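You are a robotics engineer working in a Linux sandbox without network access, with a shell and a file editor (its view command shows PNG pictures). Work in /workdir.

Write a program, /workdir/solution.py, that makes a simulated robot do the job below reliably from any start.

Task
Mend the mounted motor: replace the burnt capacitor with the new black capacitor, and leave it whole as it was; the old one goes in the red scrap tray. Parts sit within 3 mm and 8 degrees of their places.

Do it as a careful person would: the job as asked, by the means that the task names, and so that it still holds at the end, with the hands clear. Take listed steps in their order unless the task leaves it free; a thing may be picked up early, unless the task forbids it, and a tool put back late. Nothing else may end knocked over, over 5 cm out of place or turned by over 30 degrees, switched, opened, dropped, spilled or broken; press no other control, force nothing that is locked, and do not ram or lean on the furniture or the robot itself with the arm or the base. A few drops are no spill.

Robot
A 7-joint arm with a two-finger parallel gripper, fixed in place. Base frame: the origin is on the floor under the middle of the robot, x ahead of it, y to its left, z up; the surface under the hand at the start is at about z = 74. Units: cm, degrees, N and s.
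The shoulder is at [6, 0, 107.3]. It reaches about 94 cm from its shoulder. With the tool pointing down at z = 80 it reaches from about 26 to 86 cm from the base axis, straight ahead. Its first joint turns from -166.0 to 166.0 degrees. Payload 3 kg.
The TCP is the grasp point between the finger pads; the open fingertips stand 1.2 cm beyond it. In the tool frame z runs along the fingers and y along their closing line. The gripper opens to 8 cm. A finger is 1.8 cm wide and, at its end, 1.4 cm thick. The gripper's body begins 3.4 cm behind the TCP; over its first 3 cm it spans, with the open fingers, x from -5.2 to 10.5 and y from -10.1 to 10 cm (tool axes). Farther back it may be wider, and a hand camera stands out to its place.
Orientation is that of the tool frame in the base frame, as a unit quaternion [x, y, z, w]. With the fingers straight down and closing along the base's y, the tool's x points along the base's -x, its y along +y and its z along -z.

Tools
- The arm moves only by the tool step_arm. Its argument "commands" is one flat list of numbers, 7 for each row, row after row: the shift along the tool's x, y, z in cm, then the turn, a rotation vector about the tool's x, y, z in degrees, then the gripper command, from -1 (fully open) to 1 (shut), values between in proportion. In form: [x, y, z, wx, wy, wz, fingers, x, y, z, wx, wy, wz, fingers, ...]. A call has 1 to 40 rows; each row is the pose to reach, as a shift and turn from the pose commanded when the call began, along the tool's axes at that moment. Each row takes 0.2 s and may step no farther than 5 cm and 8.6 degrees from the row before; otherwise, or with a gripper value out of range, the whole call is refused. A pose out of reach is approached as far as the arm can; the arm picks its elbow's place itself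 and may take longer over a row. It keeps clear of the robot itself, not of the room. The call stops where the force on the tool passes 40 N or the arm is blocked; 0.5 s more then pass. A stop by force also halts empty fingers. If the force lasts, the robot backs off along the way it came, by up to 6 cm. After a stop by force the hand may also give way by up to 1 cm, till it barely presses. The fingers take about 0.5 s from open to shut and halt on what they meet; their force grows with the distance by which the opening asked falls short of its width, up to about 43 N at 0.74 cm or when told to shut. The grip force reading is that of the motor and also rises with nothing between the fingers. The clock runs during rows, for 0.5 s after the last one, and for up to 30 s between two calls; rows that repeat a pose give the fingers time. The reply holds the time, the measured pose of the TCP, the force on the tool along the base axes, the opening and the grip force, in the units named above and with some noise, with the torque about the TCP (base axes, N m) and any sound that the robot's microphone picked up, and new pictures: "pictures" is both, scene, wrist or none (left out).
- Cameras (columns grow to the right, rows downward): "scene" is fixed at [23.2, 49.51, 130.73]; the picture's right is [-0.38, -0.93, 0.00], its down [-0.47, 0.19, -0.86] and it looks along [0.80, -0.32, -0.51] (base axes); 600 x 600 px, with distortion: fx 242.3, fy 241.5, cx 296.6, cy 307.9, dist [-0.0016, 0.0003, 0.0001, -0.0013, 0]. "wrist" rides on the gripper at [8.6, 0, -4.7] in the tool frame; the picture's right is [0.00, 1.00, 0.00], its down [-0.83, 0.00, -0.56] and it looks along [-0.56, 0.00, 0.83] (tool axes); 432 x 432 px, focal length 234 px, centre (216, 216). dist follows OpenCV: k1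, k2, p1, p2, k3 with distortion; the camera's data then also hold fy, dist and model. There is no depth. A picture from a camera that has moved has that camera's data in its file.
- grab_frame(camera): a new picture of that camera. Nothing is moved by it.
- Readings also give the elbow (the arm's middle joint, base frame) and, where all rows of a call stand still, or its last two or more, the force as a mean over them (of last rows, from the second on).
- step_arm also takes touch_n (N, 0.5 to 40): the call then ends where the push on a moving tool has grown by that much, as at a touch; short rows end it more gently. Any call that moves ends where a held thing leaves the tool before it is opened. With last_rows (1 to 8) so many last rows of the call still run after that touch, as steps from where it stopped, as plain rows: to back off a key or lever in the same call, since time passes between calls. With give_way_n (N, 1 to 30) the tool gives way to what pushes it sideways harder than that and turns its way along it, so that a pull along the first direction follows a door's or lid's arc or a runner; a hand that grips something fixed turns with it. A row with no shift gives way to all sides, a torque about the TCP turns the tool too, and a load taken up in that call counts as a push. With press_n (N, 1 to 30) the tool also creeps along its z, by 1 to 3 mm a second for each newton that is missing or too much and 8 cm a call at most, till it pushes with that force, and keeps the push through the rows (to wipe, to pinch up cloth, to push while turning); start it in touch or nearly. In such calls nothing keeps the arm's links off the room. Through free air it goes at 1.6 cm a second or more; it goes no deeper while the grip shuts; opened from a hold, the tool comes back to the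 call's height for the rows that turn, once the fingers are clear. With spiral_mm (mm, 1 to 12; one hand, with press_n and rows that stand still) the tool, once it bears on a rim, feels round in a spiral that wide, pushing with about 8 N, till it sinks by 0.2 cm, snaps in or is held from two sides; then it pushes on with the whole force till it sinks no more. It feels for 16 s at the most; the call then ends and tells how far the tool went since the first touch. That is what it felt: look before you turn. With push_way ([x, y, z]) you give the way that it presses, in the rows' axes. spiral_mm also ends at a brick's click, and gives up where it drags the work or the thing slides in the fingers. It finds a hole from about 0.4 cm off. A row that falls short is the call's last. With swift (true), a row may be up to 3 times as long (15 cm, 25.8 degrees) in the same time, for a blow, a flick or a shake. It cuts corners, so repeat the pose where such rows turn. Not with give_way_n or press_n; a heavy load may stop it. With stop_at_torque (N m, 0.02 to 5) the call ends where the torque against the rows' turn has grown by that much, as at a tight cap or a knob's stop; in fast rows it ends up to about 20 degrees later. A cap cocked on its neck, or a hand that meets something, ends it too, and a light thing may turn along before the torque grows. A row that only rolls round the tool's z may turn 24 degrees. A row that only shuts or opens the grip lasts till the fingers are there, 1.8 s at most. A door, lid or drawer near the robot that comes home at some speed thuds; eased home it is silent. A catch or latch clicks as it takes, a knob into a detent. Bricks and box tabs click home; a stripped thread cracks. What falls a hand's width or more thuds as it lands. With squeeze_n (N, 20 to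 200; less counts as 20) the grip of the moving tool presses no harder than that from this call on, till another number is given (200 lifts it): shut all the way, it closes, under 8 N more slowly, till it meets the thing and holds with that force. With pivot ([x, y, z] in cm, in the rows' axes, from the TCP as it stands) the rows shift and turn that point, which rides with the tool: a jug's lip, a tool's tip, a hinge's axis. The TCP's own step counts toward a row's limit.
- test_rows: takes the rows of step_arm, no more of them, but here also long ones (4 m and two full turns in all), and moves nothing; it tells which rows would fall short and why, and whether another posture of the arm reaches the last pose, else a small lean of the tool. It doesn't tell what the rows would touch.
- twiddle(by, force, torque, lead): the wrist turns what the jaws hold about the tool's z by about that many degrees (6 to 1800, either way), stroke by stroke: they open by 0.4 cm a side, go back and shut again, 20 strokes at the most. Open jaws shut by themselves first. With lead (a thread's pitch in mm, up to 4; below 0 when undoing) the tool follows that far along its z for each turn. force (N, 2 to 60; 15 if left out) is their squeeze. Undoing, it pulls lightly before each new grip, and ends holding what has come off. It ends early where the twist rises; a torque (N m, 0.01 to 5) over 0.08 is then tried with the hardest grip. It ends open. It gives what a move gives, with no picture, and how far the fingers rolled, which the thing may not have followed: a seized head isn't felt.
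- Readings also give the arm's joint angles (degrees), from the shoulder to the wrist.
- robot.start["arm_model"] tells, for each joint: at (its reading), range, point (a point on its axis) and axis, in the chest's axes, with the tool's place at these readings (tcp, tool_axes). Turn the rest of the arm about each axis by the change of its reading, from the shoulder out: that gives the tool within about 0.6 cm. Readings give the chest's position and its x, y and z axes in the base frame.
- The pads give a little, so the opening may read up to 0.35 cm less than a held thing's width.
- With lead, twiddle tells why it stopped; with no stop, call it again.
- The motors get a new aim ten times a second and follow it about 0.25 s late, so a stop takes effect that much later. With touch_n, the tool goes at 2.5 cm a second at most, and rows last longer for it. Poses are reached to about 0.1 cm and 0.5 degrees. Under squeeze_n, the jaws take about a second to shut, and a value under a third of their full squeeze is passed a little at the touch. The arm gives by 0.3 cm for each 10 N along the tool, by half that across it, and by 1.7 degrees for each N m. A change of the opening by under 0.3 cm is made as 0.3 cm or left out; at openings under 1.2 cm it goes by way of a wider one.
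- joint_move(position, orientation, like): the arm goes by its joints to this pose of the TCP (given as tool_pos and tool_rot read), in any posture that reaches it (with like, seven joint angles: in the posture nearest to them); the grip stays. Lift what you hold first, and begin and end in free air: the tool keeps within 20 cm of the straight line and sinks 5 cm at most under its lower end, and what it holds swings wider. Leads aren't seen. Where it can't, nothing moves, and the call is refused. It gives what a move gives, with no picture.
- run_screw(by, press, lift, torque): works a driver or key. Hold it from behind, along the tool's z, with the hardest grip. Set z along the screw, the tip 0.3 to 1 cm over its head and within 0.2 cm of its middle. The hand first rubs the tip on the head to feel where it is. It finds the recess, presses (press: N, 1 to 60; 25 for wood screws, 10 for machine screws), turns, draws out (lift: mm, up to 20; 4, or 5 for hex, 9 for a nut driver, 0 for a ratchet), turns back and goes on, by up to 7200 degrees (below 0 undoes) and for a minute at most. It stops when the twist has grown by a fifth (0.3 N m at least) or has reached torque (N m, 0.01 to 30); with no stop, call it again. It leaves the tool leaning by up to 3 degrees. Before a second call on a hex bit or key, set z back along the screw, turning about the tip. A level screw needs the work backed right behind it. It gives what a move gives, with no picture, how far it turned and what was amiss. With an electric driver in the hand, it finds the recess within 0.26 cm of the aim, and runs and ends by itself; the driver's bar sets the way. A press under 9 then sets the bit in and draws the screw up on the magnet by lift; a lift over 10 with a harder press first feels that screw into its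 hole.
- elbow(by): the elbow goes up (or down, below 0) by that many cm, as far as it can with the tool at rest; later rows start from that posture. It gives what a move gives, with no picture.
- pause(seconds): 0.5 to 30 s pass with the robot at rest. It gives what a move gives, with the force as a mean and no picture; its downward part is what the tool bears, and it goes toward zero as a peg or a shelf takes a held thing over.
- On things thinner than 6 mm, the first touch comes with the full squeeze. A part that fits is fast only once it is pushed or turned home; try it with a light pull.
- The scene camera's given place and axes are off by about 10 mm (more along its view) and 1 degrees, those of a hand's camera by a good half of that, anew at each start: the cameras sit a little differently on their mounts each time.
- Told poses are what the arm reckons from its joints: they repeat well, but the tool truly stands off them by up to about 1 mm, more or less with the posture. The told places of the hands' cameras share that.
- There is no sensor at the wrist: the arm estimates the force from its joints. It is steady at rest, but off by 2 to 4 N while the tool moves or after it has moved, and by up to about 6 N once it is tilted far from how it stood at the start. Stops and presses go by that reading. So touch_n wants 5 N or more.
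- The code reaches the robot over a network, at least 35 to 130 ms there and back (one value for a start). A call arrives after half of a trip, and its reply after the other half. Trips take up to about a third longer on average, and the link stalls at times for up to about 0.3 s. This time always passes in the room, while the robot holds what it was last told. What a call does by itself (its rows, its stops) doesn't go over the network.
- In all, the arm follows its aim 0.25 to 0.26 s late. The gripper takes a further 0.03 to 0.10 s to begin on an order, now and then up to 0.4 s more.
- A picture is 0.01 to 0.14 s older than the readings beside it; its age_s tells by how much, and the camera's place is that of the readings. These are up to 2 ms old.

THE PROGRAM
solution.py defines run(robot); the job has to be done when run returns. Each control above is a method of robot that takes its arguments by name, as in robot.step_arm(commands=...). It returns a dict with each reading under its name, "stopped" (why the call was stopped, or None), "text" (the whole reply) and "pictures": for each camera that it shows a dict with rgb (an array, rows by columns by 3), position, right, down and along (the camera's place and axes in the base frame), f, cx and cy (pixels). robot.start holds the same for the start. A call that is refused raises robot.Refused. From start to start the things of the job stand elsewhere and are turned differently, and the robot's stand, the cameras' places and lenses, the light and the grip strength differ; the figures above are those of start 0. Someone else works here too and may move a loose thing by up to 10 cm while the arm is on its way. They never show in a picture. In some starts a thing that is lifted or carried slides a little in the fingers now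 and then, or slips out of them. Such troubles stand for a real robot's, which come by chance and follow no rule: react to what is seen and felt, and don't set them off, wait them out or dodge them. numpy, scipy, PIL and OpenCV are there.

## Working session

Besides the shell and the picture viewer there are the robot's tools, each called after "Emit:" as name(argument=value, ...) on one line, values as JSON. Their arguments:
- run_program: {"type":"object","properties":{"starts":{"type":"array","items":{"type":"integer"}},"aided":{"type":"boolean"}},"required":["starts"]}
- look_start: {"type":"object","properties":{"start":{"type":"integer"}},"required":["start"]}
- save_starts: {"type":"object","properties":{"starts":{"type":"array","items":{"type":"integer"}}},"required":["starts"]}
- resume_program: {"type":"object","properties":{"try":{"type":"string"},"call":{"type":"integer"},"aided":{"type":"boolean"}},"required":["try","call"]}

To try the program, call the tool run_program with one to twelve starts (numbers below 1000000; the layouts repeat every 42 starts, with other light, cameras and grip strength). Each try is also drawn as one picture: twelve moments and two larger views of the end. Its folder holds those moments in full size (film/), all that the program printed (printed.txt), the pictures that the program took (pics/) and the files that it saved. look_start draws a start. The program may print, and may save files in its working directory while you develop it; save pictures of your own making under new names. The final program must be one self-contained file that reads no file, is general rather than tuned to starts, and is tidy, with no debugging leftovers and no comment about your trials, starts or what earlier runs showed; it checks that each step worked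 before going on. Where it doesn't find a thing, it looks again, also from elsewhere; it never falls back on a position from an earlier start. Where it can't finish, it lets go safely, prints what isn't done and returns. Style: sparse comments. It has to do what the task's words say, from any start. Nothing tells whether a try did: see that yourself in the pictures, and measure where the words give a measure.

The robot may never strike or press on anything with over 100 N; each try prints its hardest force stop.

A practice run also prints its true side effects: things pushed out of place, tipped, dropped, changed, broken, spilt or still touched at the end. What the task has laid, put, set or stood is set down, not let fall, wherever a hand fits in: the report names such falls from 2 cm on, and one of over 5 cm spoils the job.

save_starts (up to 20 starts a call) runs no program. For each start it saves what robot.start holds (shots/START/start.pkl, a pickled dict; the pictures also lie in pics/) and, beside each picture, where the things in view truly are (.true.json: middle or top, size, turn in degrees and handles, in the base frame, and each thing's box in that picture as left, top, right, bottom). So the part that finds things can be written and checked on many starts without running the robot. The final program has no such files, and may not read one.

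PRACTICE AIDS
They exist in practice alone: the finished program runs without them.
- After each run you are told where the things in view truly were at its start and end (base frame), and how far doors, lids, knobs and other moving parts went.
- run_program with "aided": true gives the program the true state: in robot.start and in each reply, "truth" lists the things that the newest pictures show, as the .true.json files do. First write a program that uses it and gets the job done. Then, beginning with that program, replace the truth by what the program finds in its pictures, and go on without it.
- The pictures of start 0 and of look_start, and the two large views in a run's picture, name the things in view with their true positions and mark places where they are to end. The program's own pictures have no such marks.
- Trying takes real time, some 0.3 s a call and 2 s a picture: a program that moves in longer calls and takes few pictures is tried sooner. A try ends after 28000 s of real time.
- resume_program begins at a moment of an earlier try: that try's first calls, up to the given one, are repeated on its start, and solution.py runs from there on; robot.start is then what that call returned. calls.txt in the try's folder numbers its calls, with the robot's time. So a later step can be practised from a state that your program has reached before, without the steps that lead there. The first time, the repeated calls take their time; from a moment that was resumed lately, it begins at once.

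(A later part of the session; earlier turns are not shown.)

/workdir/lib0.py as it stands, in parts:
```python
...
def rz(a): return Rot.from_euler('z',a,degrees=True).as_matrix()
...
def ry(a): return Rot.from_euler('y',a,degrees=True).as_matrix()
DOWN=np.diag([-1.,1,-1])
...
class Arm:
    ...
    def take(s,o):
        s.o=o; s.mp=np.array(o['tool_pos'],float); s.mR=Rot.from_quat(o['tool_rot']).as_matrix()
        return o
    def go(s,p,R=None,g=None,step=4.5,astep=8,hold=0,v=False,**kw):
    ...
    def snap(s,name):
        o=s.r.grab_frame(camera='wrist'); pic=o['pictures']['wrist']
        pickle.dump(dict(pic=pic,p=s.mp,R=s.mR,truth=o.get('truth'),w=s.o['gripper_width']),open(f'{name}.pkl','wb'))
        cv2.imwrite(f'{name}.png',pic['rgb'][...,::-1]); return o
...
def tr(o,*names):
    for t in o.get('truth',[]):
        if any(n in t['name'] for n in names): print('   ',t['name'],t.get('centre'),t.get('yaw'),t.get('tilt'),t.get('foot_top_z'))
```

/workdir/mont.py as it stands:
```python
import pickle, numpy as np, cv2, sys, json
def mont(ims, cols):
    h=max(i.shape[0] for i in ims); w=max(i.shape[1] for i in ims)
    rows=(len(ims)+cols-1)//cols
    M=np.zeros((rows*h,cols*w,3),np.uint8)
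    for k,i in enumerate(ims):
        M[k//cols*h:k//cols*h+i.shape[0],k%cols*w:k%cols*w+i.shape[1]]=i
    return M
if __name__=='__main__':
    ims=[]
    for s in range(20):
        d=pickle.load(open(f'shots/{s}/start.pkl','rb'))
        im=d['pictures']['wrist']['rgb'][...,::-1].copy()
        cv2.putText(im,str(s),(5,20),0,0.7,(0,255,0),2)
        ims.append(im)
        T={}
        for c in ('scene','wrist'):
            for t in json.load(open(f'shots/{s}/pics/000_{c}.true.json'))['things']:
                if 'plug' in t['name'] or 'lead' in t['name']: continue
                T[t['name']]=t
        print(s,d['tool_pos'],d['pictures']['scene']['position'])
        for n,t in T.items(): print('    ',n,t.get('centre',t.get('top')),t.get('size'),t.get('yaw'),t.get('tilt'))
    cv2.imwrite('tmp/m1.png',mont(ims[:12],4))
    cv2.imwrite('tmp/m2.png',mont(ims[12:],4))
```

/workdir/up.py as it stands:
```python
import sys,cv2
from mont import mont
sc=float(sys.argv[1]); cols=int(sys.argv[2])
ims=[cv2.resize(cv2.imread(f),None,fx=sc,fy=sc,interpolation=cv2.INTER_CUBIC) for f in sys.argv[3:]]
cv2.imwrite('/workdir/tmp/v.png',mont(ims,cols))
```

View /workdir/tmp/v.png

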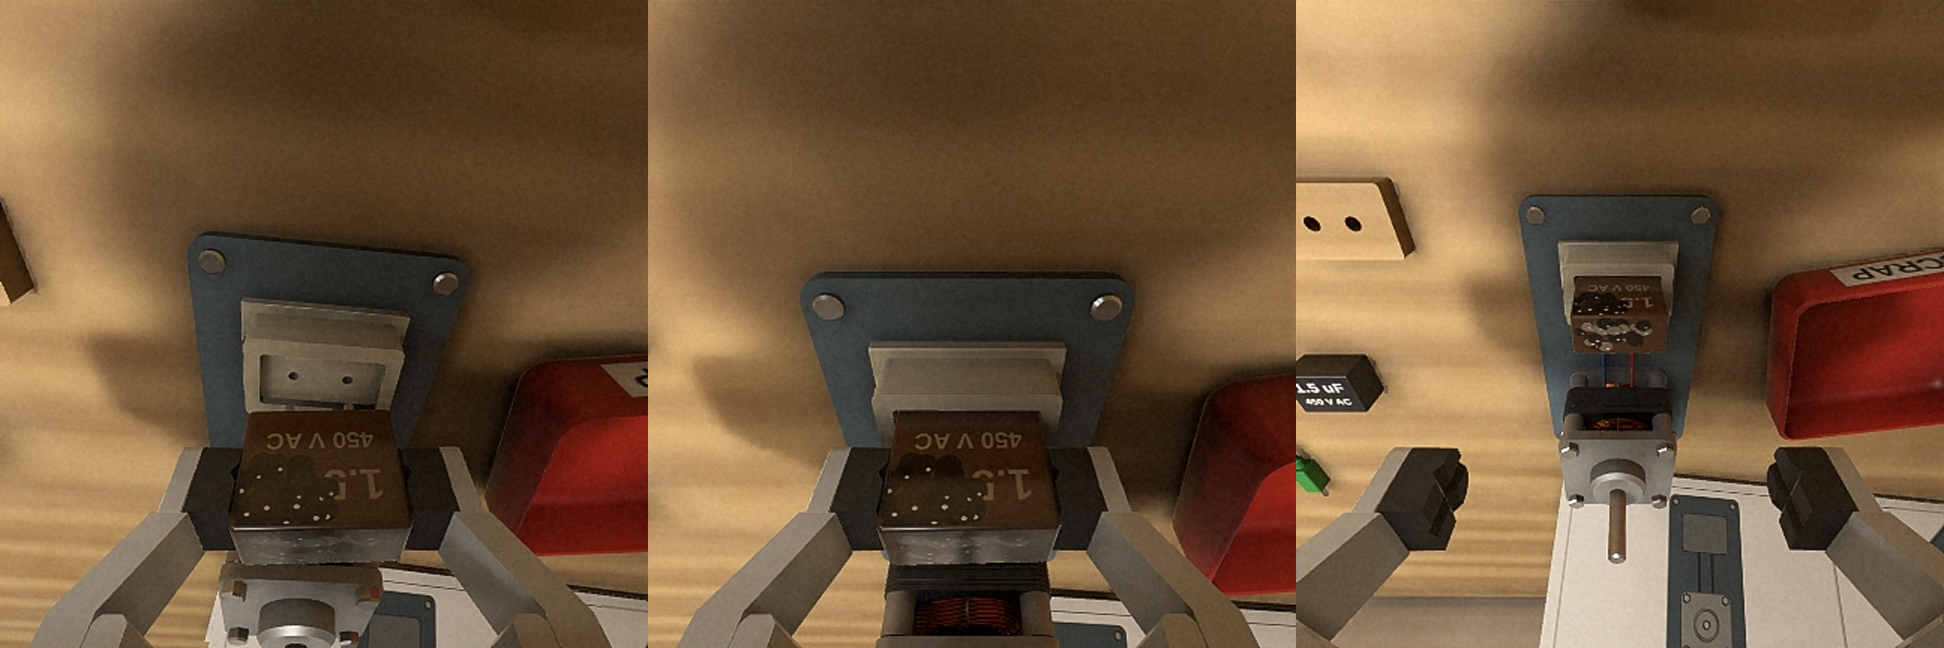

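```bash
cd /workdir; cat > solution.py <<'E'
exec(open('/workdir/lib0.py').read())
def run(robot):
    a=Arm(robot)
    def trial(d,yaw,z0,zs,name,sp=3,f=25):
        a.go([60.7+d[0],34+d[1],z0],rz(yaw)@DOWN,step=1,hold=1)
        p0=a.mp.copy(); t0=a.o['t']
        o=a.take(robot.step_arm(commands=[0,0,0,0,0,0,1]*3,press_n=f,spiral_mm=sp))
        print(d,yaw,'from',p0,'to',a.mp,np.round(Rot.from_matrix(DOWN.T@a.mR).as_rotvec(degrees=True),1),o['ft_force'],round(o['t']-t0,1),'|',o['text'].split('\n')[-1][:250], '|',[k for k in o if k not in robot.start])
        a.p=a.mp.copy();a.R=a.mR.copy()
        a.go(a.p,g=1,hold=1); print('   then',a.mp,a.o['ft_force'])
        a.go(a.p,g=-0.9 if 'cov' in name else -0.4,hold=2)
        a.go([60.7,34,zs+0.5],DOWN,hold=1); a.p=a.mp.copy(); a.R=a.mR.copy()
        tr(robot.grab_frame(camera='wrist'),name)
        a.go([60.7,34,zs],DOWN,hold=1)
        a.go(a.p,g=1,hold=2)
        a.go([a.p[0],a.p[1],z0+0.6],step=0.3)
    a.go([60.7,34,86],DOWN)
    a.go([60.7,34,78.0],step=1.5,hold=1)
    a.go(a.p,g=1,hold=2)
    a.go(a.p+[0,0,2],step=0.3)
    for d,yaw in [((0,0),0),((-.15,0),0),((.15,.15),0),((0,-.2),0),((-.1,.1),1.5)]:
        trial(d,yaw,79.7,78.0,'cover')
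    a.go([60.7,34,84],DOWN,step=1)
    a.go([48,34,84]); a.go([48,34,77.8],step=2); a.go([48,34,76.6],step=0.3,touch_n=6)
    a.go(a.p,g=-1,hold=2); a.go(a.p+[0,0,8])
    a.go([60.7,34,86],DOWN)
    a.go([60.7,34,77.9],step=1.5,hold=1)
    a.go(a.p,g=1,hold=2)
    a.go(a.p+[0,0,2.2],step=0.3)
    print('cap')
    for d,yaw in [((0,0),0),((-.15,0),0),((.15,.15),0),((0,-.2),0),((-.1,.1),1.5)]:
        trial(d,yaw,79.1,77.9,'burnt')
E
```

```text
(no output)
```

Emit:
run_program(starts=[0], aided=true)

```text
start 0: the program ran to its end; ended at 176 s after 104 calls; force stops 0; side effects: burnt capacitor is still touched; picture: runs/008_start0/film.png
truly, at the start (base frame, cm): new black capacitor middle [67.9, 17.1, 75.0], turned -90.0 degrees; grey capacitor cover middle [60.7, 34.0, 77.2], turned -90.0 degrees; scrap tray top [64.4, 48.1, 74.4], turned -79.0 degrees; green plug middle [54.3, 10.1, 74.6], turned 90.0 degrees; brown plug middle [54.3, 5.9, 74.6], turned 90.0 degrees; yellow plug middle [54.3, 1.7, 74.6], turned 90.0 degrees; blue plug middle [54.3, -2.5, 74.6], turned 90.0 degrees; green lead middle [66.2, 10.1, 74.3]; brown lead middle [66.2, 5.9, 74.3]; yellow lead middle [66.2, 1.6, 74.3]; blue lead middle [66.2, -2.5, 74.3]; green plug middle [78.1, 10.1, 74.6], turned 90.0 degrees
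truly, at the end (base frame, cm): new black capacitor middle [67.9, 17.1, 75.0], turned -90.0 degrees; grey capacitor cover middle [47.9, 33.7, 76.3], turned -83.0 degrees; burnt capacitor middle [60.7, 34.1, 78.8], turned -90.0 degrees; scrap tray top [64.4, 48.1, 74.4], turned -79.0 degrees; red scrap tray middle [64.4, 48.1, 75.5], turned -79.0 degrees; green lead middle [66.2, 10.1, 74.3]; green plug middle [54.3, 10.1, 74.6], turned 90.0 degrees; brown lead middle [66.2, 5.9, 74.3]; brown plug middle [54.3, 5.9, 74.6], turned 90.0 degrees; leaflet middle [89.5, 49.1, 87.3], turned -100.0 degrees; yellow plug middle [54.3, 1.7, 74.6], turned 90.0 degrees; yellow lead middle [66.2, 1.6, 74.3]; blue lead middle [66.2, -2.5, 74.3]; blue plug middle [54.3, -2.5, 74.6], turned 90.0 degrees
0.0002], [0.0, 1.0, 0.0], [-0.0002, 0.0, 1.0]] | ['mean force', "joints allow a turn about the tool's z of", 'the tool went since the first touch']
   then [60.55 34.43 79.36] [-2.2, -1.0, 5.6]
    grey capacitor cover [60.2, 34.6, 78.5] -90.0 9 [75.7, 81.3]
cap
(0, 0) 0 from [60.68 34.02 79.12] to [60.67 34.   77.98] [-0.2 -0.5  0. ] [-0.8, -0.9, 1.7] 3.2 | stopped in row 3: it sank and bears again, or is held from two sides; the commanded pose is now the measured one | ['mean force', "joints allow a turn about the tool's z of", 'the tool went since the first touch', 'heard', 'stopped in row 3']
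   then [60.67 34.   77.98] [-0.2, -0.6, 1.1]
    burnt capacitor [60.7, 34.0, 77.0] -90.0 0 [75.0, 78.9]
(-0.15, 0) 0 from [60.57 33.98 79.05] to [60.64 34.01 77.92] [ 0.1  0.  -0.7] [0.3, 1.2, 0.7] 3.3 | stopped in row 3: it sank and bears again, or is held from two sides; the commanded pose is now the measured one | ['mean force', "joints allow a turn about the tool's z of", 'the tool went since the first touch', 'heard', 'stopped in row 3']
   then [60.64 34.01 77.92] [0.8, 1.6, 0.4]
    burnt capacitor [60.6, 34.0, 77.0] -90.0 2 [75.0, 79.0]
(0.15, 0.15) 0 from [60.81 34.02 79.56] to [60.66 33.95 78.77] [-0.8 -1.8 -0.3] [0.8, 1.7, 0.5] 3.2 | stopped in row 3: it sank and bears again, or is held from two sides; the commanded pose is now the measured one | ['mean force', "joints allow a turn about the tool's z of", 'the tool went since the first touch', 'heard', 'stopped in row 3']
   then [60.66 33.95 78.77] [0.5, 1.1, 1.4]
    burnt capacitor [60.6, 34.0, 77.0] -90.0 3 [75.0, 79.1]
(0, -0.2) 0 from [60.73 33.73 79.08] to [60.73 34.   77.81] [0.3 0.5 0.1] [0.8, 1.3, -1.6] 6.0 | stopped in row 3: it sank and bears again, or is held from two sides; the commanded pose is now the measured one | ['mean force', "joints allow a turn about the tool's z of", 'the tool went since the first touch', 'heard', 'stopped in row 3']
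   then [60.73 34.   77.81] [0.0, 0.8, -0.9]
    burnt capacitor [60.6, 34.0, 77.0] -90.0 2 [75.0, 79.0]
(-0.1, 0.1) 1.5 from [60.68 34.14 79.12] to [60.79 34.   77.82] [0.  0.8 0.1] [1.0, 1.3, -1.1] 5.1 | stopped in row 3: it sank and bears again, or is held from two sides; the commanded pose is now the measured one | ['mean force', "joints allow a turn about the tool's z of", 'the tool went since the first touch', 'heard', 'stopped in row 3']
   then [60.79 34.   77.82] [-0.2, 0.3, 0.4]
    burnt capacitor [60.7, 34.0, 77.0] -90.0 0 [75.0, 78.9]
```

```bash
cd /workdir; cat $(ls -d runs/* | tail -1)/printed.txt
```

```text
(0, 0) 0 from [60.75 34.01 79.71] to [60.76 33.98 78.01] [-0.1 -0.3  0.5] [-2.2, 0.4, 2.2] 7.5 | stopped in row 3: it sank and bears again, or is held from two sides; the commanded pose is now the measured one | ['mean force', "joints allow a turn about the tool's z of", 'the tool went since the first touch', 'heard', 'stopped in row 3']
   then [60.76 33.98 78.01] [-1.7, 0.7, 1.2]
    grey capacitor cover [60.7, 34.0, 77.2] -90.0 0 [74.8, 79.5]
(-0.15, 0) 0 from [60.55 34.   79.66] to [60.73 33.96 78.06] [ 0.  -0.6  0.1] [-0.2, -0.4, 1.4] 4.8 | stopped in row 3: it sank and bears again, or is held from two sides; the commanded pose is now the measured one | ['mean force', "joints allow a turn about the tool's z of", 'the tool went since the first touch', 'heard', 'stopped in row 3']
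   then [60.73 33.96 78.06] [-0.2, -0.5, 0.8]
    grey capacitor cover [60.7, 34.0, 77.2] -90.0 0 [74.8, 79.5]
(0.15, 0.15) 0 from [60.91 34.14 79.69] to [60.73 33.99 78.03] [ 0.3 -0.2 -0.1] [1.9, 0.3, 0.5] 5.4 | stopped in row 3: it sank and bears again, or is held from two sides; the commanded pose is now the measured one | ['mean force', "joints allow a turn about the tool's z of", 'the tool went since the first touch', 'heard', 'stopped in row 3']
   then [60.73 33.99 78.03] [0.3, 0.1, 1.2]
    grey capacitor cover [60.7, 34.0, 77.2] -90.0 0 [74.8, 79.5]
(0, -0.2) 0 from [60.7  33.76 79.67] to [60.73 33.97 78.01] [ 0.  -0.5 -0.1] [1.6, -1.9, 2.9] 5.3 | stopped in row 3: it sank and bears again, or is held from two sides; the commanded pose is now the measured one | ['mean force', "joints allow a turn about the tool's z of", 'the tool went since the first touch', 'heard', 'stopped in row 3']
   then [60.73 33.97 78.01] [0.9, -1.7, 2.7]
    grey capacitor cover [60.7, 34.0, 77.2] -90.0 0 [74.8, 79.5]
(-0.1, 0.1) 1.5 from [60.6  34.14 79.76] to [60.53 34.45 79.36] [ 0.1 -0.3 -0.5] [-1.1, 1.4, 4.1] 17.4 | chest axes: [[1.0, 0.0, 0.0002], [0.0, 1.0, 0.0], [-0.0002, 0.0, 1.0]] | ['mean force', "joints allow a turn about the tool's z of", 'the tool went since the first touch']
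   then [60.55 34.43 79.36] [-2.2, -1.0, 5.6]
    grey capacitor cover [60.2, 34.6, 78.5] -90.0 9 [75.7, 81.3]
cap
(0, 0) 0 from [60.68 34.02 79.12] to [60.67 34.   77.98] [-0.2 -0.5  0. ] [-0.8, -0.9, 1.7] 3.2 | stopped in row 3: it sank and bears again, or is held from two sides; the commanded pose is now the measured one | ['mean force', "joints allow a turn about the tool's z of", 'the tool went since the first touch', 'heard', 'stopped in row 3']
   then [60.67 34.   77.98] [-0.2, -0.6, 1.1]
    burnt capacitor [60.7, 34.0, 77.0] -90.0 0 [75.0, 78.9]
(-0.15, 0) 0 from [60.57 33.98 79.05] to [60.64 34.01 77.92] [ 0.1  0.  -0.7] [0.3, 1.2, 0.7] 3.3 | stopped in row 3: it sank and bears again, or is held from two sides; the commanded pose is now the measured one | ['mean force', "joints allow a turn about the tool's z of", 'the tool went since the first touch', 'heard', 'stopped in row 3']
   then [60.64 34.01 77.92] [0.8, 1.6, 0.4]
    burnt capacitor [60.6, 34.0, 77.0] -90.0 2 [75.0, 79.0]
(0.15, 0.15) 0 from [60.81 34.02 79.56] to [60.66 33.95 78.77] [-0.8 -1.8 -0.3] [0.8, 1.7, 0.5] 3.2 | stopped in row 3: it sank and bears again, or is held from two sides; the commanded pose is now the measured one | ['mean force', "joints allow a turn about the tool's z of", 'the tool went since the first touch', 'heard', 'stopped in row 3']
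   then [60.66 33.95 78.77] [0.5, 1.1, 1.4]
    burnt capacitor [60.6, 34.0, 77.0] -90.0 3 [75.0, 79.1]
(0, -0.2) 0 from [60.73 33.73 79.08] to [60.73 34.   77.81] [0.3 0.5 0.1] [0.8, 1.3, -1.6] 6.0 | stopped in row 3: it sank and bears again, or is held from two sides; the commanded pose is now the measured one | ['mean force', "joints allow a turn about the tool's z of", 'the tool went since the first touch', 'heard', 'stopped in row 3']
   then [60.73 34.   77.81] [0.0, 0.8, -0.9]
    burnt capacitor [60.6, 34.0, 77.0] -90.0 2 [75.0, 79.0]
(-0.1, 0.1) 1.5 from [60.68 34.14 79.12] to [60.79 34.   77.82] [0.  0.8 0.1] [1.0, 1.3, -1.1] 5.1 | stopped in row 3: it sank and bears again, or is held from two sides; the commanded pose is now the measured one | ['mean force', "joints allow a turn about the tool's z of", 'the tool went since the first touch', 'heard', 'stopped in row 3']
   then [60.79 34.   77.82] [-0.2, 0.3, 0.4]
    burnt capacitor [60.7, 34.0, 77.0] -90.0 0 [75.0, 78.9]
```

```bash
cd /workdir; cat > geo.py <<'E'
import numpy as np, cv2, pickle, glob
from scipy.spatial.transform import Rotation as Rot
from scipy.optimize import least_squares
def load(f): return pickle.load(open(f,'rb'))
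def cam(pic,c):
    A=np.array([pic['right'],pic['down'],pic['along']]).T
    U,_,Vt=np.linalg.svd(A); A=U@Vt
    return pic['position']+A@c[:3], A@Rot.from_rotvec(c[3:6],degrees=True).as_matrix()
def proj(pic,c,P):
    o,A=cam(pic,c); q=(np.asarray(P,float)-o)@A
    f=pic['f']*(1+(c[6] if len(c)>6 else 0))
    return q[...,:2]/q[...,2:]*f+[pic['cx']-.5,pic['cy']-.5]
def blob(img,uv,r):
    g=img.astype(float).sum(2)
    u,v=uv
    for it in range(3):
        x0,y0=int(round(u))-r,int(round(v))-r
        if x0<0 or y0<0 or x0+2*r>431 or y0+2*r>431: return None
        w=g[y0:y0+2*r+1,x0:x0+2*r+1]
        hi=np.percentile(w,60); lo=w.min()
        if lo>0.7*hi: return None
        m=np.clip((hi*0.85-w)/(hi*0.85-(lo+0.35*(hi-lo))),0,1)
        n,l=cv2.connectedComponents((m>0).astype(np.uint8)); k=l.flat[np.argmin(w)]
        m=m*(l==k)
        yy,xx=np.mgrid[:2*r+1,:2*r+1]
        u,v=x0+(m*xx).sum()/m.sum(),y0+(m*yy).sum()/m.sum()
    return np.array([u,v]),m.sum()
if __name__=='__main__':
    fs=sorted(glob.glob('runs/00[457]*/*.pkl')); V={f.split('/')[-1][:-4]:load(f) for f in fs}
    P=np.array([[57,21.0,75.2],[57,22.7,75.2],[60.7,33.2,75.9],[60.7,34.8,75.9]])
    for n,v in V.items(): print(n,np.round(proj(v['pic'],np.zeros(6),P)).astype(int).tolist(), v['pic'].get('age_s'))
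E
python3 geo.py
```

```text
a_block [[207, 225], [235, 225], [392, 277], [417, 278]] 0.024
a_cap [[325, -27], [371, -27], [591, 89], [628, 90]] 0.047
a_card [[-144, -174], [-112, -174], [109, -64], [134, -63]] 0.044
a_motor [[58, 165], [79, 165], [206, 208], [224, 208]] 0.034
a_motor2 [[88, 178], [105, 178], [208, 214], [224, 214]] 0.052
b_cover [[-125, 208], [-81, 208], [198, 287], [234, 287]] 0.025
b_coverup [[26, 142], [50, 142], [205, 194], [227, 194]] 0.032
b_old [[5, 148], [33, 148], [205, 205], [228, 205]] 0.043
b_old2 [[28, 157], [52, 157], [204, 212], [228, 212]] 0.023
b_oldgrip [[-117, 207], [-73, 207], [199, 284], [234, 284]] 0.027
b_oldup [[27, 141], [52, 141], [205, 193], [226, 193]] 0.05
b_precover [[-125, 208], [-81, 208], [198, 287], [234, 287]] 0.026
b_sock [[-46, 145], [-12, 145], [202, 215], [230, 215]] 0.023
b_sock2 [[4, 152], [31, 152], [203, 215], [230, 215]] 0.036
b_sock3 [[11, 155], [38, 155], [203, 214], [229, 214]] 0.025
b_sock4 [[153, 1], [172, 36], [211, 208], [221, 222]] 0.052
b_sock5 [[124, 284], [130, 275], [211, 221], [221, 207]] 0.04
b_tray [[-212, 79], [-186, 78], [2, 140], [25, 140]] 0.036
c0 [[-76, 155], [-34, 159], [200, 251], [231, 254]] 0.024
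c1 [[-119, 205], [-75, 206], [197, 283], [233, 284]] 0.042
c2 [[20, 144], [45, 144], [205, 198], [227, 198]] 0.035
```

```bash
cd /workdir; cat > tmp/ba0.py <<'E'
import sys; sys.path.insert(0,'.')
from geo import *
fs=sorted(glob.glob('runs/00[457]*/*.pkl')); V={f.split('/')[-1][:-4]:load(f) for f in fs}
P=np.array([[57,20.7,75.2],[57,22.3,75.2],[60.7,33.2,75.9],[60.7,34.8,75.9]])
c=np.zeros(7)
socks=['b_oldup','b_sock','b_sock2','b_sock3','b_sock4','b_sock5','c0']
for it in range(3):
    obs=[]
    for n,v in V.items():
        uv=proj(v['pic'],c,P)
        for k in range(4):
            if k>1 and n not in socks: continue
            if it==0 and k<2 and n not in('a_block','a_motor2'): continue
            r=int(np.linalg.norm(uv[k]-uv[k^1])*0.42)
            b=blob(v['pic']['rgb'],uv[k],r)
            if b: obs.append((n,k,b[0],b[1]))
    def res(x): return np.concatenate([proj(V[n]['pic'],x[:7],x[7:].reshape(4,3)[k])-uv for n,k,uv,_ in obs]+[x[:3]/3,x[3:6]/3,x[6:7]*30])
    r=least_squares(res,np.r_[c,P.ravel()],loss='soft_l1',f_scale=0.5); c=r.x[:7]; P=r.x[7:].reshape(4,3)
print(np.round(c,3)); print(np.round(P,3))
for (n,k,uv,a),e in zip(obs,r.fun.reshape(-1)[:2*len(obs)].reshape(-1,2)): print(n,k,np.round(e,1),end='; ')
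np.save('tmp/c0.npy',c)
E
python3 tmp/ba0.py
```

```text
[ 0.048  0.193  0.64  -0.193  0.052  0.055 -0.002]
[[57.788 20.556 75.127]
 [57.791 22.344 75.112]
 [60.798 33.058 75.915]
 [60.792 34.86  75.934]]
a_block 0 [0.1 0. ]; a_block 1 [-0.2 -0.1]; a_motor 0 [-0.2  0.1]; a_motor 1 [-0.3  0. ]; a_motor2 0 [-0.   0.1]; a_motor2 1 [-0.   0.2]; b_coverup 0 [0.4 0. ]; b_coverup 1 [ 0.4 -0. ]; b_old 1 [0. 0.]; b_old2 0 [-0.1 -0.2]; b_old2 1 [ 0.  -0.1]; b_oldup 0 [-0.2 -0.1]; b_oldup 1 [-0.2 -0.2]; b_oldup 2 [-0.1 -0.1]; b_oldup 3 [ 0.2 -0.1]; b_sock 2 [-0.4 -0. ]; b_sock 3 [-0.4 -0. ]; b_sock2 1 [-0.1  0. ]; b_sock2 2 [-0.1  0.1]; b_sock2 3 [-0.1 -0.1]; b_sock3 1 [-0.3  0.1]; b_sock3 2 [-0.1  0.1]; b_sock3 3 [-0. -0.]; b_sock4 1 [0.4 0.3]; b_sock4 2 [0.2 0.1]; b_sock4 3 [0.1 0.1]; b_sock5 0 [ 0.3 -0.1]; b_sock5 1 [ 0.4 -0.1]; b_sock5 2 [ 0.2 -0. ]; b_sock5 3 [ 0.3 -0.1]; c0 2 [0.4 0. ]; c0 3 [0.1 0.1]; c2 1 [0. 0.]; 
```

```bash
cd /workdir; cat > tmp/ortho.py <<'E'
import sys; sys.path.insert(0,'.')
from geo import *
from mont import mont
c=np.load('tmp/c0.npy')
fs=sorted(glob.glob('runs/00[457]*/*.pkl')); V={f.split('/')[-1][:-4]:load(f) for f in fs}
O=np.array([60.795,33.96])
def ortho(n,z,x0,x1,y0,y1,s):
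    xs=np.arange(x0,x1,1/s); ys=np.arange(y0,y1,1/s)
    X,Y=np.meshgrid(xs,ys,indexing='ij')
    uv=proj(V[n]['pic'],c,np.stack([X+O[0],Y+O[1],0*X+z],-1)).astype(np.float32)
    im=cv2.remap(V[n]['pic']['rgb'][...,::-1].copy(),uv[...,0],uv[...,1],cv2.INTER_CUBIC)
    im=(255*(im/255.)**0.7).astype(np.uint8)
    for x in range(int(np.ceil(x0)),int(x1)+1):
        cv2.putText(im,str(x),(0,int((x-x0)*s)+4),0,0.4,(0,255,255),1)
        for y in range(int(np.ceil(y0)),int(y1)+1):
            cv2.circle(im,(int(round((y-y0)*s)),int(round((x-x0)*s))),1,(0,255,0),-1)
    for y in range(int(np.ceil(y0)),int(y1)+1): cv2.putText(im,str(y),(int((y-y0)*s)-6,12),0,0.4,(0,255,255),1)
    cv2.putText(im,f'{n} z={z}',(30,30),0,0.5,(255,255,255),1)
    return im
if __name__=='__main__':
    cv2.imwrite('tmp/v.png',mont([ortho('b_sock3',74.4,-6,14,-5,5,45),ortho('b_sock4',74.4,-6,14,-5,5,45),ortho('b_sock2',76.25,-6,14,-5,5,45),ortho('a_block',75.12,-9,11,-18,-8,45)],4))
E
python3 tmp/ortho.py
python3 - <<'E'
import pickle,numpy as np
from scipy.spatial.transform import Rotation as Rot
for s in range(0,8):
    d=pickle.load(open(f'/workdir/shots/{s}/start.pkl','rb')); p=d['pictures']['wrist']; R=Rot.from_quat(d['tool_rot']).as_matrix()
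    print(np.round(R.T@(p['position']-d['tool_pos']),2), np.round(R.T@p['along'],4), np.round(R.T@p['right'],4))
E
```

```text
[ 8.53  0.03 -4.7 ] [-5.617e-01 -8.000e-04  8.273e-01] [-5.e-04  1.e+00  7.e-04]
[ 8.57 -0.03 -4.75] [-0.5618 -0.0016  0.8272] [-0.0012  1.      0.0011]
[ 8.59  0.03 -4.72] [-0.5623 -0.0018  0.8269] [-0.0019  1.      0.001 ]
[ 8.61  0.04 -4.72] [-5.617e-01 -1.000e-04  8.273e-01] [-5.e-04  1.e+00 -1.e-04]
[ 8.53  0.01 -4.73] [-5.635e-01 -3.000e-04  8.261e-01] [-4.e-04  1.e+00  1.e-04]
[ 8.6  -0.08 -4.7 ] [-5.603e-01  4.000e-04  8.283e-01] [-7.0e-04  1.0e+00 -1.1e-03]
[ 8.58  0.08 -4.71] [-0.5614 -0.0019  0.8275] [-0.001   1.      0.0016]
[ 8.49 -0.   -4.71] [-0.5632 -0.0016  0.8263] [-3.0e-04  1.0e+00  1.7e-03]
```

View /workdir/tmp/v.png

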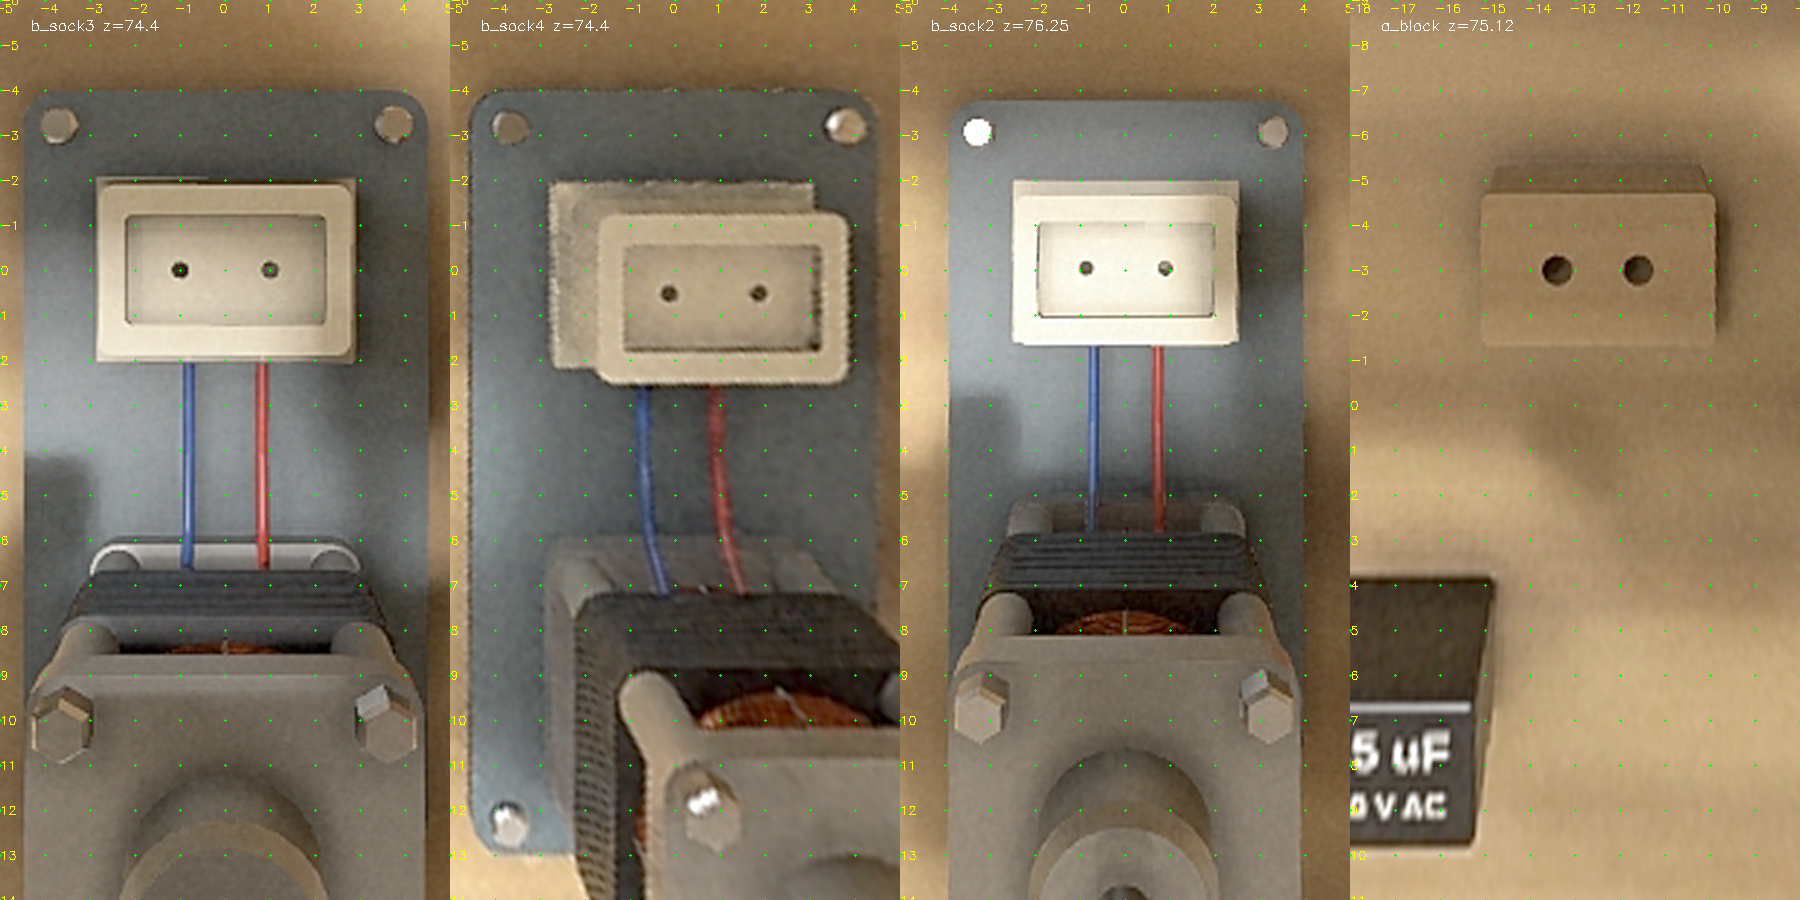

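```bash
cd /workdir; cat > tmp/t2.py <<'E'
import sys; sys.path.insert(0,'.'); sys.path.insert(0,'tmp')
from ortho import *
for n,v in V.items():
    p=v['pic'];R=v['R']; print(n,np.round(R.T@(p['position']-v['p']),2), np.round(R.T@p['along'],4), np.round(R.T@p['right'],4))
def tri(obs):
    r=least_squares(lambda X: np.concatenate([proj(V[n]['pic'],c,X)-np.array(uv) for n,uv in obs]),[69,34,80.]); return np.round(r.x-[*O,74],2),np.round(r.fun,1)
print('bolt',tri([('a_motor',(377/2-.5,581/2-.5)),('a_motor2',((1235-864)/2-.5,587/2-.5)),('b_sock3',((768-562)/1.3-.5,(1604-1124)/1.3-.5))]))
print('shaft',tri([('a_motor',(429/2-.5,694/2-.5)),('a_motor2',((1295-864)/2-.5,699/2-.5)),('a_card',(431.5-898/3,431.5-927/3))]))
E
python3 tmp/t2.py
cat > solution.py <<'E'
exec(open('/workdir/lib0.py').read())
def run(robot):
    a=Arm(robot)
    def st(n): print(n,a.mp,np.round(Rot.from_matrix(a.R.T@a.mR).as_rotvec(degrees=True),1),a.o['ft_force'],a.o['gripper_width'],a.o['joint angles'],(a.o['stopped'] or '')[:50])
    a.go([67.45,17.1,85],DOWN,g=-0.5)
    a.go([67.45,17.1,75.45],step=1.5,hold=1); tr(a.snap('d0'),'new')
    a.go(a.p,g=1,hold=2)
    a.go(a.p+[0,0,3],step=1); tr(a.snap('d1'),'new')
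    a.go([43,12,79]);a.go([43,12,79],rz(90)@DOWN);a.go([43,12,79],rz(180)@DOWN)
    a.go([43,12,76],step=1); a.go([43,12,75],step=.2,touch_n=6); st('laid')
    a.go(a.p,g=-0.5,hold=2); a.go(a.p+[0,0,6]); tr(a.snap('d2'),'new')
    a.go(a.p,rz(90)@DOWN); a.go(a.p,DOWN)
    R=DOWN@ry(52); g=np.array([43.5,12,75.62])
    a.go(g+[1,0,5],R); st('pre');tr(a.snap('d3'),'new')
    a.go(g,step=1,hold=1); st('at');a.snap('d4')
    a.go(a.p,g=1,hold=2); st('shut')
    a.go(a.p+[0,0,4],step=1); tr(a.snap('d5'),'new')
    a.go([50,18,82],DOWN)
    R=DOWN@ry(-38)
    a.go([57.8-.62,21.45,80],R,hold=1); st('over'); tr(a.snap('d6'),'new')
    a.go([57.8-.62,21.45,78.5],R,step=.5,hold=1); st('over'); tr(a.snap('d7'),'new')
    a.go([57.8-.62,21.45,76.6],step=.15,touch_n=6); st('in'); tr(a.snap('d8'),'new')
    a.go(a.p,g=-0.5,hold=2); a.go(a.p+[0,0,6],step=1); a.go(a.p+[0,0,2],DOWN,hold=1); tr(a.snap('d9'),'new')
E
```

```text
a_block [ 8.51  0.02 -4.71] [-0.5606 -0.0024  0.8281] [-8.0e-04  1.0e+00  2.4e-03]
a_cap [ 8.53  0.01 -4.71] [-0.5612 -0.0011  0.8276] [-1.1e-03  1.0e+00  6.0e-04]
a_card [ 8.52 -0.03 -4.69] [-5.613e-01 -7.000e-04  8.276e-01] [0.0016 1.     0.002 ]
a_motor [ 8.52  0.02 -4.71] [-0.5615 -0.0009  0.8275] [0.     1.     0.0011]
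a_motor2 [ 8.53  0.04 -4.74] [-0.5632 -0.0017  0.8264] [-2.3e-03  1.0e+00  5.0e-04]
b_cover [ 8.53 -0.02 -4.7 ] [-5.620e-01 -5.000e-04  8.272e-01] [-1.e-04  1.e+00  6.e-04]
b_coverup [ 8.52 -0.02 -4.72] [-5.617e-01 -8.000e-04  8.273e-01] [-5.e-04  1.e+00  7.e-04]
b_old [ 8.48  0.   -4.73] [-5.618e-01 -3.000e-04  8.273e-01] [1.e-04 1.e+00 3.e-04]
b_old2 [ 8.52 -0.02 -4.73] [-0.5608  0.001   0.828 ] [ 1.e-03  1.e+00 -5.e-04]
b_oldgrip [ 8.52  0.   -4.7 ] [-0.562  -0.001   0.8272] [-1.3e-03  1.0e+00  3.0e-04]
b_oldup [ 8.51  0.01 -4.7 ] [-5.619e-01  4.000e-04  8.273e-01] [ 3.e-04  1.e+00 -4.e-04]
b_precover [ 8.53 -0.01 -4.71] [-0.5618 -0.0009  0.8273] [0.    1.    0.001]
b_sock [ 8.54  0.02 -4.73] [-0.5607 -0.0011  0.8281] [2.0e-04 1.0e+00 1.5e-03]
b_sock2 [ 8.53  0.03 -4.73] [-5.618e-01 -8.000e-04  8.273e-01] [2.e-04 1.e+00 1.e-03]
b_sock3 [ 8.51  0.   -4.77] [-5.616e-01  3.000e-04  8.274e-01] [-7.e-04  1.e+00 -9.e-04]
b_sock4 [ 8.57 -0.05 -4.7 ] [-5.616e-01 -8.000e-04  8.274e-01] [-1.4000e-03  1.0001e+00  1.0000e-04]
b_sock5 [ 8.54  0.02 -4.76] [-5.615e-01  3.000e-04  8.275e-01] [1.1e-03 1.0e+00 3.0e-04]
b_tray [ 8.49 -0.01 -4.76] [-5.610e-01  8.000e-04  8.278e-01] [ 6.e-04  1.e+00 -6.e-04]
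c0 [ 8.53 -0.02 -4.69] [-0.5617 -0.0015  0.8273] [-7.0e-04  1.0e+00  1.2e-03]
c1 [ 8.5  -0.02 -4.7 ] [-5.620e-01 -3.000e-04  8.271e-01] [1.e-04 1.e+00 3.e-04]
c2 [ 8.47  0.01 -4.74] [-5.601e-01  2.000e-04  8.284e-01] [-5.e-04  1.e+00 -5.e-04]
bolt (array([ 6.57, -2.33,  5.67]), array([ 0.1,  0.3,  0.7,  0.6, -0.4, -0.4]))
shaft (array([8.86, 0.01, 9.42]), array([ 0.3, -0.1, -0.1, -0.1, -0.1,  0.2]))
```

Emit:
run_program(starts=[0], aided=true)

```text
start 0: the program ran to its end; ended at 50 s after 34 calls; force stops 0; side effects: none; picture: runs/009_start0/film.png
truly, at the start (base frame, cm): new black capacitor middle [67.9, 17.1, 75.0], turned -90.0 degrees; grey capacitor cover middle [60.7, 34.0, 77.2], turned -90.0 degrees; scrap tray top [64.4, 48.1, 74.4], turned -79.0 degrees; green plug middle [54.3, 10.1, 74.6], turned 90.0 degrees; brown plug middle [54.3, 5.9, 74.6], turned 90.0 degrees; yellow plug middle [54.3, 1.7, 74.6], turned 90.0 degrees; blue plug middle [54.3, -2.5, 74.6], turned 90.0 degrees; green lead middle [66.2, 10.1, 74.3]; brown lead middle [66.2, 5.9, 74.3]; yellow lead middle [66.2, 1.6, 74.3]; blue lead middle [66.2, -2.5, 74.3]; green plug middle [78.1, 10.1, 74.6], turned 90.0 degrees
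truly, at the end (base frame, cm): new black capacitor middle [77.1, 14.7, 75.0], turned -90.0 degrees; grey capacitor cover middle [60.7, 34.0, 77.2], turned -90.0 degrees; scrap tray top [64.4, 48.1, 74.4], turned -79.0 degrees; green plug middle [54.3, 10.1, 74.6], turned 90.0 degrees; green lead middle [66.2, 10.1, 74.3]; brown plug middle [54.3, 5.9, 74.6], turned 90.0 degrees; brown lead middle [66.2, 5.9, 74.3]; yellow plug middle [54.3, 1.7, 74.6], turned 90.0 degrees; yellow lead middle [66.2, 1.6, 74.3]; blue plug middle [54.3, -2.5, 74.6], turned 90.0 degrees; blue lead middle [66.2, -2.5, 74.3]; red scrap tray middle [64.4, 48.1, 75.5], turned -79.0 degrees; yellow plug middle [78.1, 1.7, 74.6], turned 90.0 degrees; blue plug middle [78.1, -2.5, 74.6], turned 90.0 degrees; leaflet middle [89.5, 49.1, 87.3], turned -100.0 degrees
    new black capacitor [77.1, 14.7, 75.0] -90.0 90 [74.0, 76.0]
    new black capacitor [77.1, 14.7, 75.0] -90.0 90 [74.0, 76.0]
laid [43.02 12.04 75.24] [0. 0. 0.] [0.5, -0.9, 0.0] 0.0 [-10.6, 24.2, 18.0, 150.7, -50.0, 9.5, -124.5] stopped in row 5: the force on the tool changed by
    new black capacitor [77.1, 14.7, 75.0] -90.0 90 [74.0, 76.0]
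pre [44.53 11.91 80.68] [ 0.3  0.2 -0. ] [-2.9, -1.3, 0.5] 6.01 [1.7, 33.7, 11.0, 116.5, 4.6, 81.4, 10.8] 
    new black capacitor [77.1, 14.7, 75.0] -90.0 90 [74.0, 76.0]
at [43.46 11.93 75.64] [ 0.2  0.1 -0.1] [-1.2, -2.5, 1.0] 6.01 [2.4, 39.4, 10.4, 116.8, 4.1, 75.5, 10.6] 
shut [43.46 11.93 75.65] [ 0.2  0.1 -0.1] [-1.2, -2.4, 0.8] 0.0 [2.4, 39.3, 10.4, 116.8, 4.1, 75.5, 10.6] 
    new black capacitor [77.1, 14.7, 75.0] -90.0 90 [74.0, 76.0]
over [57.2  21.41 79.97] [0.  0.2 0.1] [-2.2, 0.0, -2.0] 0.0 [73.5, 47.1, -50.2, 139.4, -21.1, -26.3, 65.4] 
    new black capacitor [77.1, 14.7, 75.0] -90.0 90 [74.0, 76.0]
over [57.17 21.34 78.49] [0.  0.2 0.1] [-0.9, 0.7, 0.6] 0.0 [72.7, 49.7, -48.8, 138.4, -19.7, -27.6, 65.7] 
    new black capacitor [77.1, 14.7, 75.0] -90.0 90 [74.0, 76.0]
in [57.21 21.42 76.65] [0.  0.2 0.1] [-1.0, 1.2, 0.7] 0.0 [71.7, 53.0, -47.1, 136.9, -18.0, -29.1, 66.2] 
    new black capacitor [77.1, 14.7, 75.0] -90.0 90 [74.0, 76.0]
    new black capacitor [77.1, 14.7, 75.0] -90.0 90 [74.0, 76.0]
```

```bash
cd /workdir; R=$(ls -d runs/* | tail -1); python3 up.py 1.2 4 $R/d{0,1,3,4,5,7,8,9}.png
```

```text
(no output)
```

View /workdir/tmp/v.png

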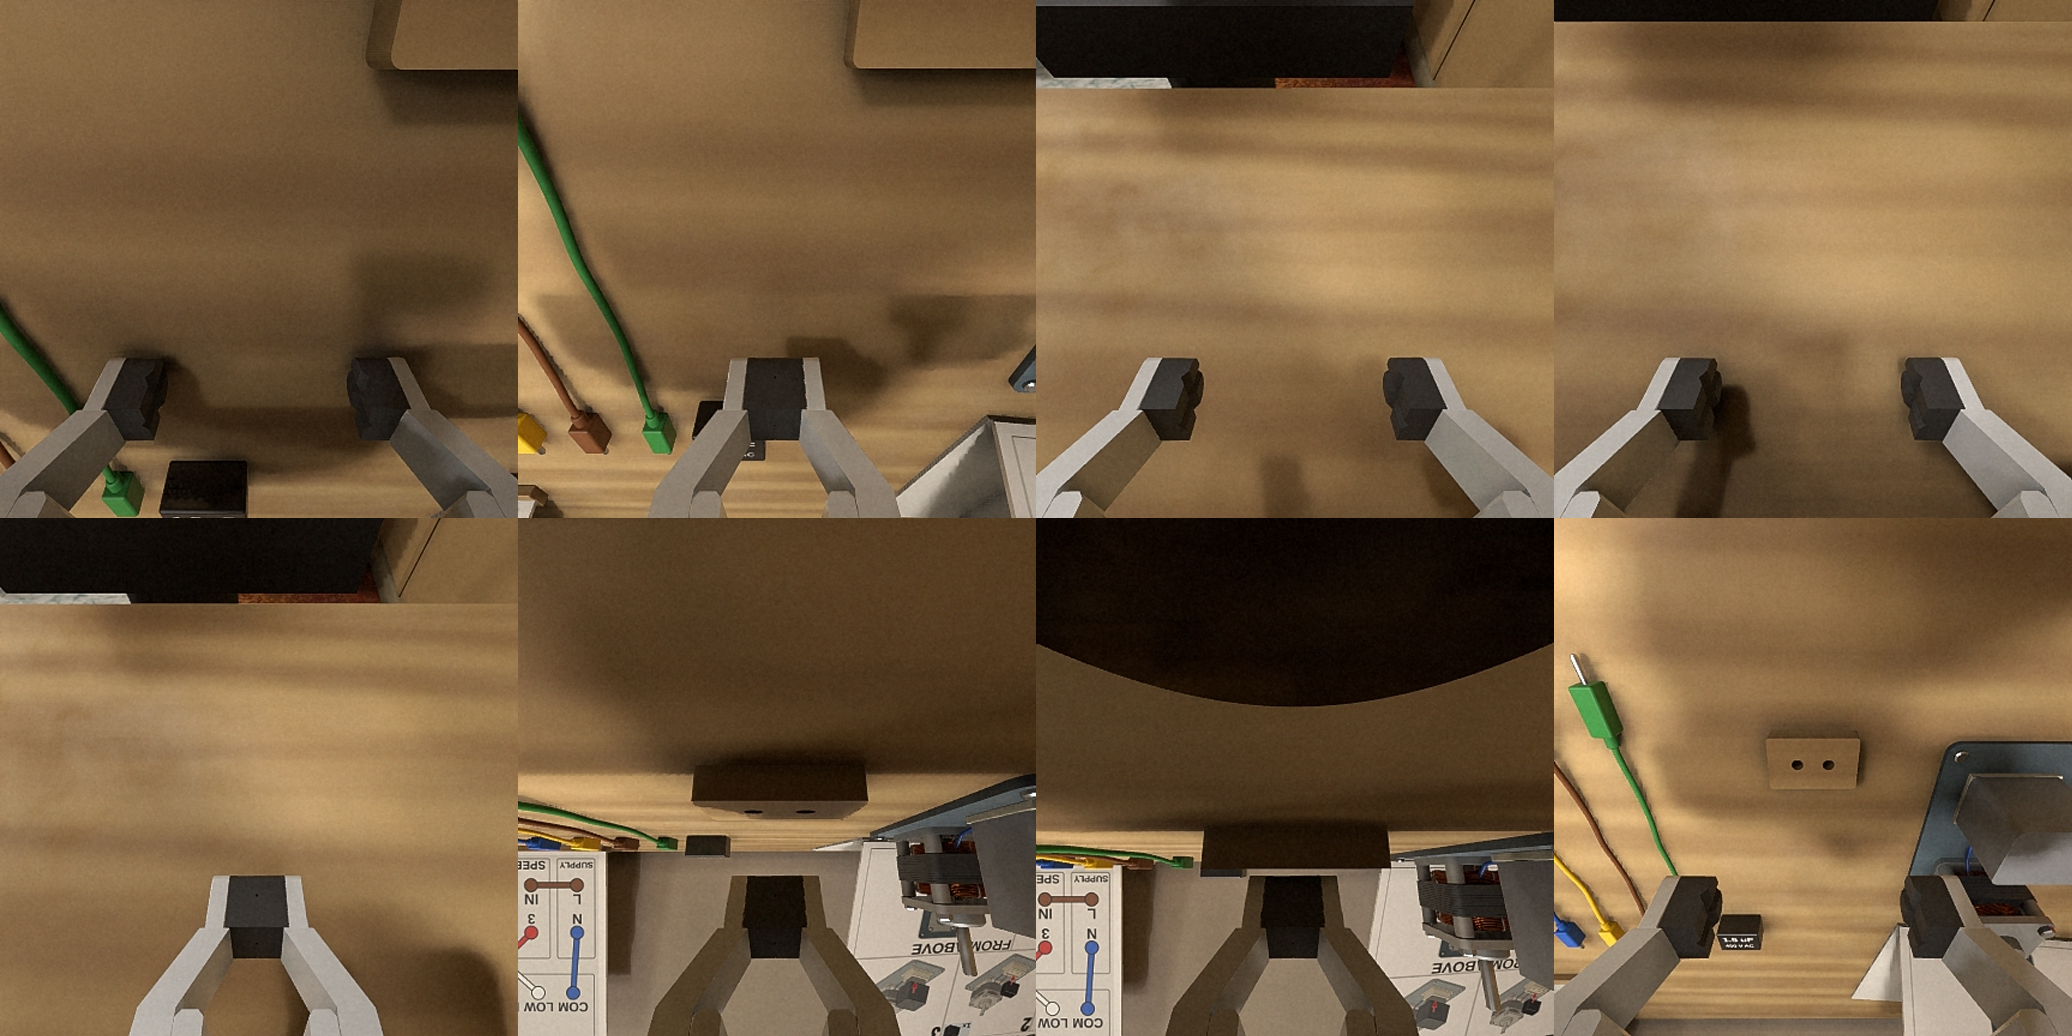

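```bash
cd /workdir; python3 - <<'E'
s=open('solution.py').read()
s=s.replace("""    a.go([67.45,17.1,85],DOWN,g=-0.5)
    a.go([67.45,17.1,75.45],step=1.5,hold=1);""","""    a.go([67.45,17.1,82],DOWN,g=-0.5)
    for k in range(3):
        c=[t for t in a.snap('dd')['truth'] if 'new' in t['name']][0]['centre']; print(c)
        a.go([c[0]-.45,c[1],80],hold=1)
    a.go([c[0]-.45,c[1],75.45],step=1.5,hold=1);""")
open('solution.py','w').write(s)
E
```

```text
(no output)
```

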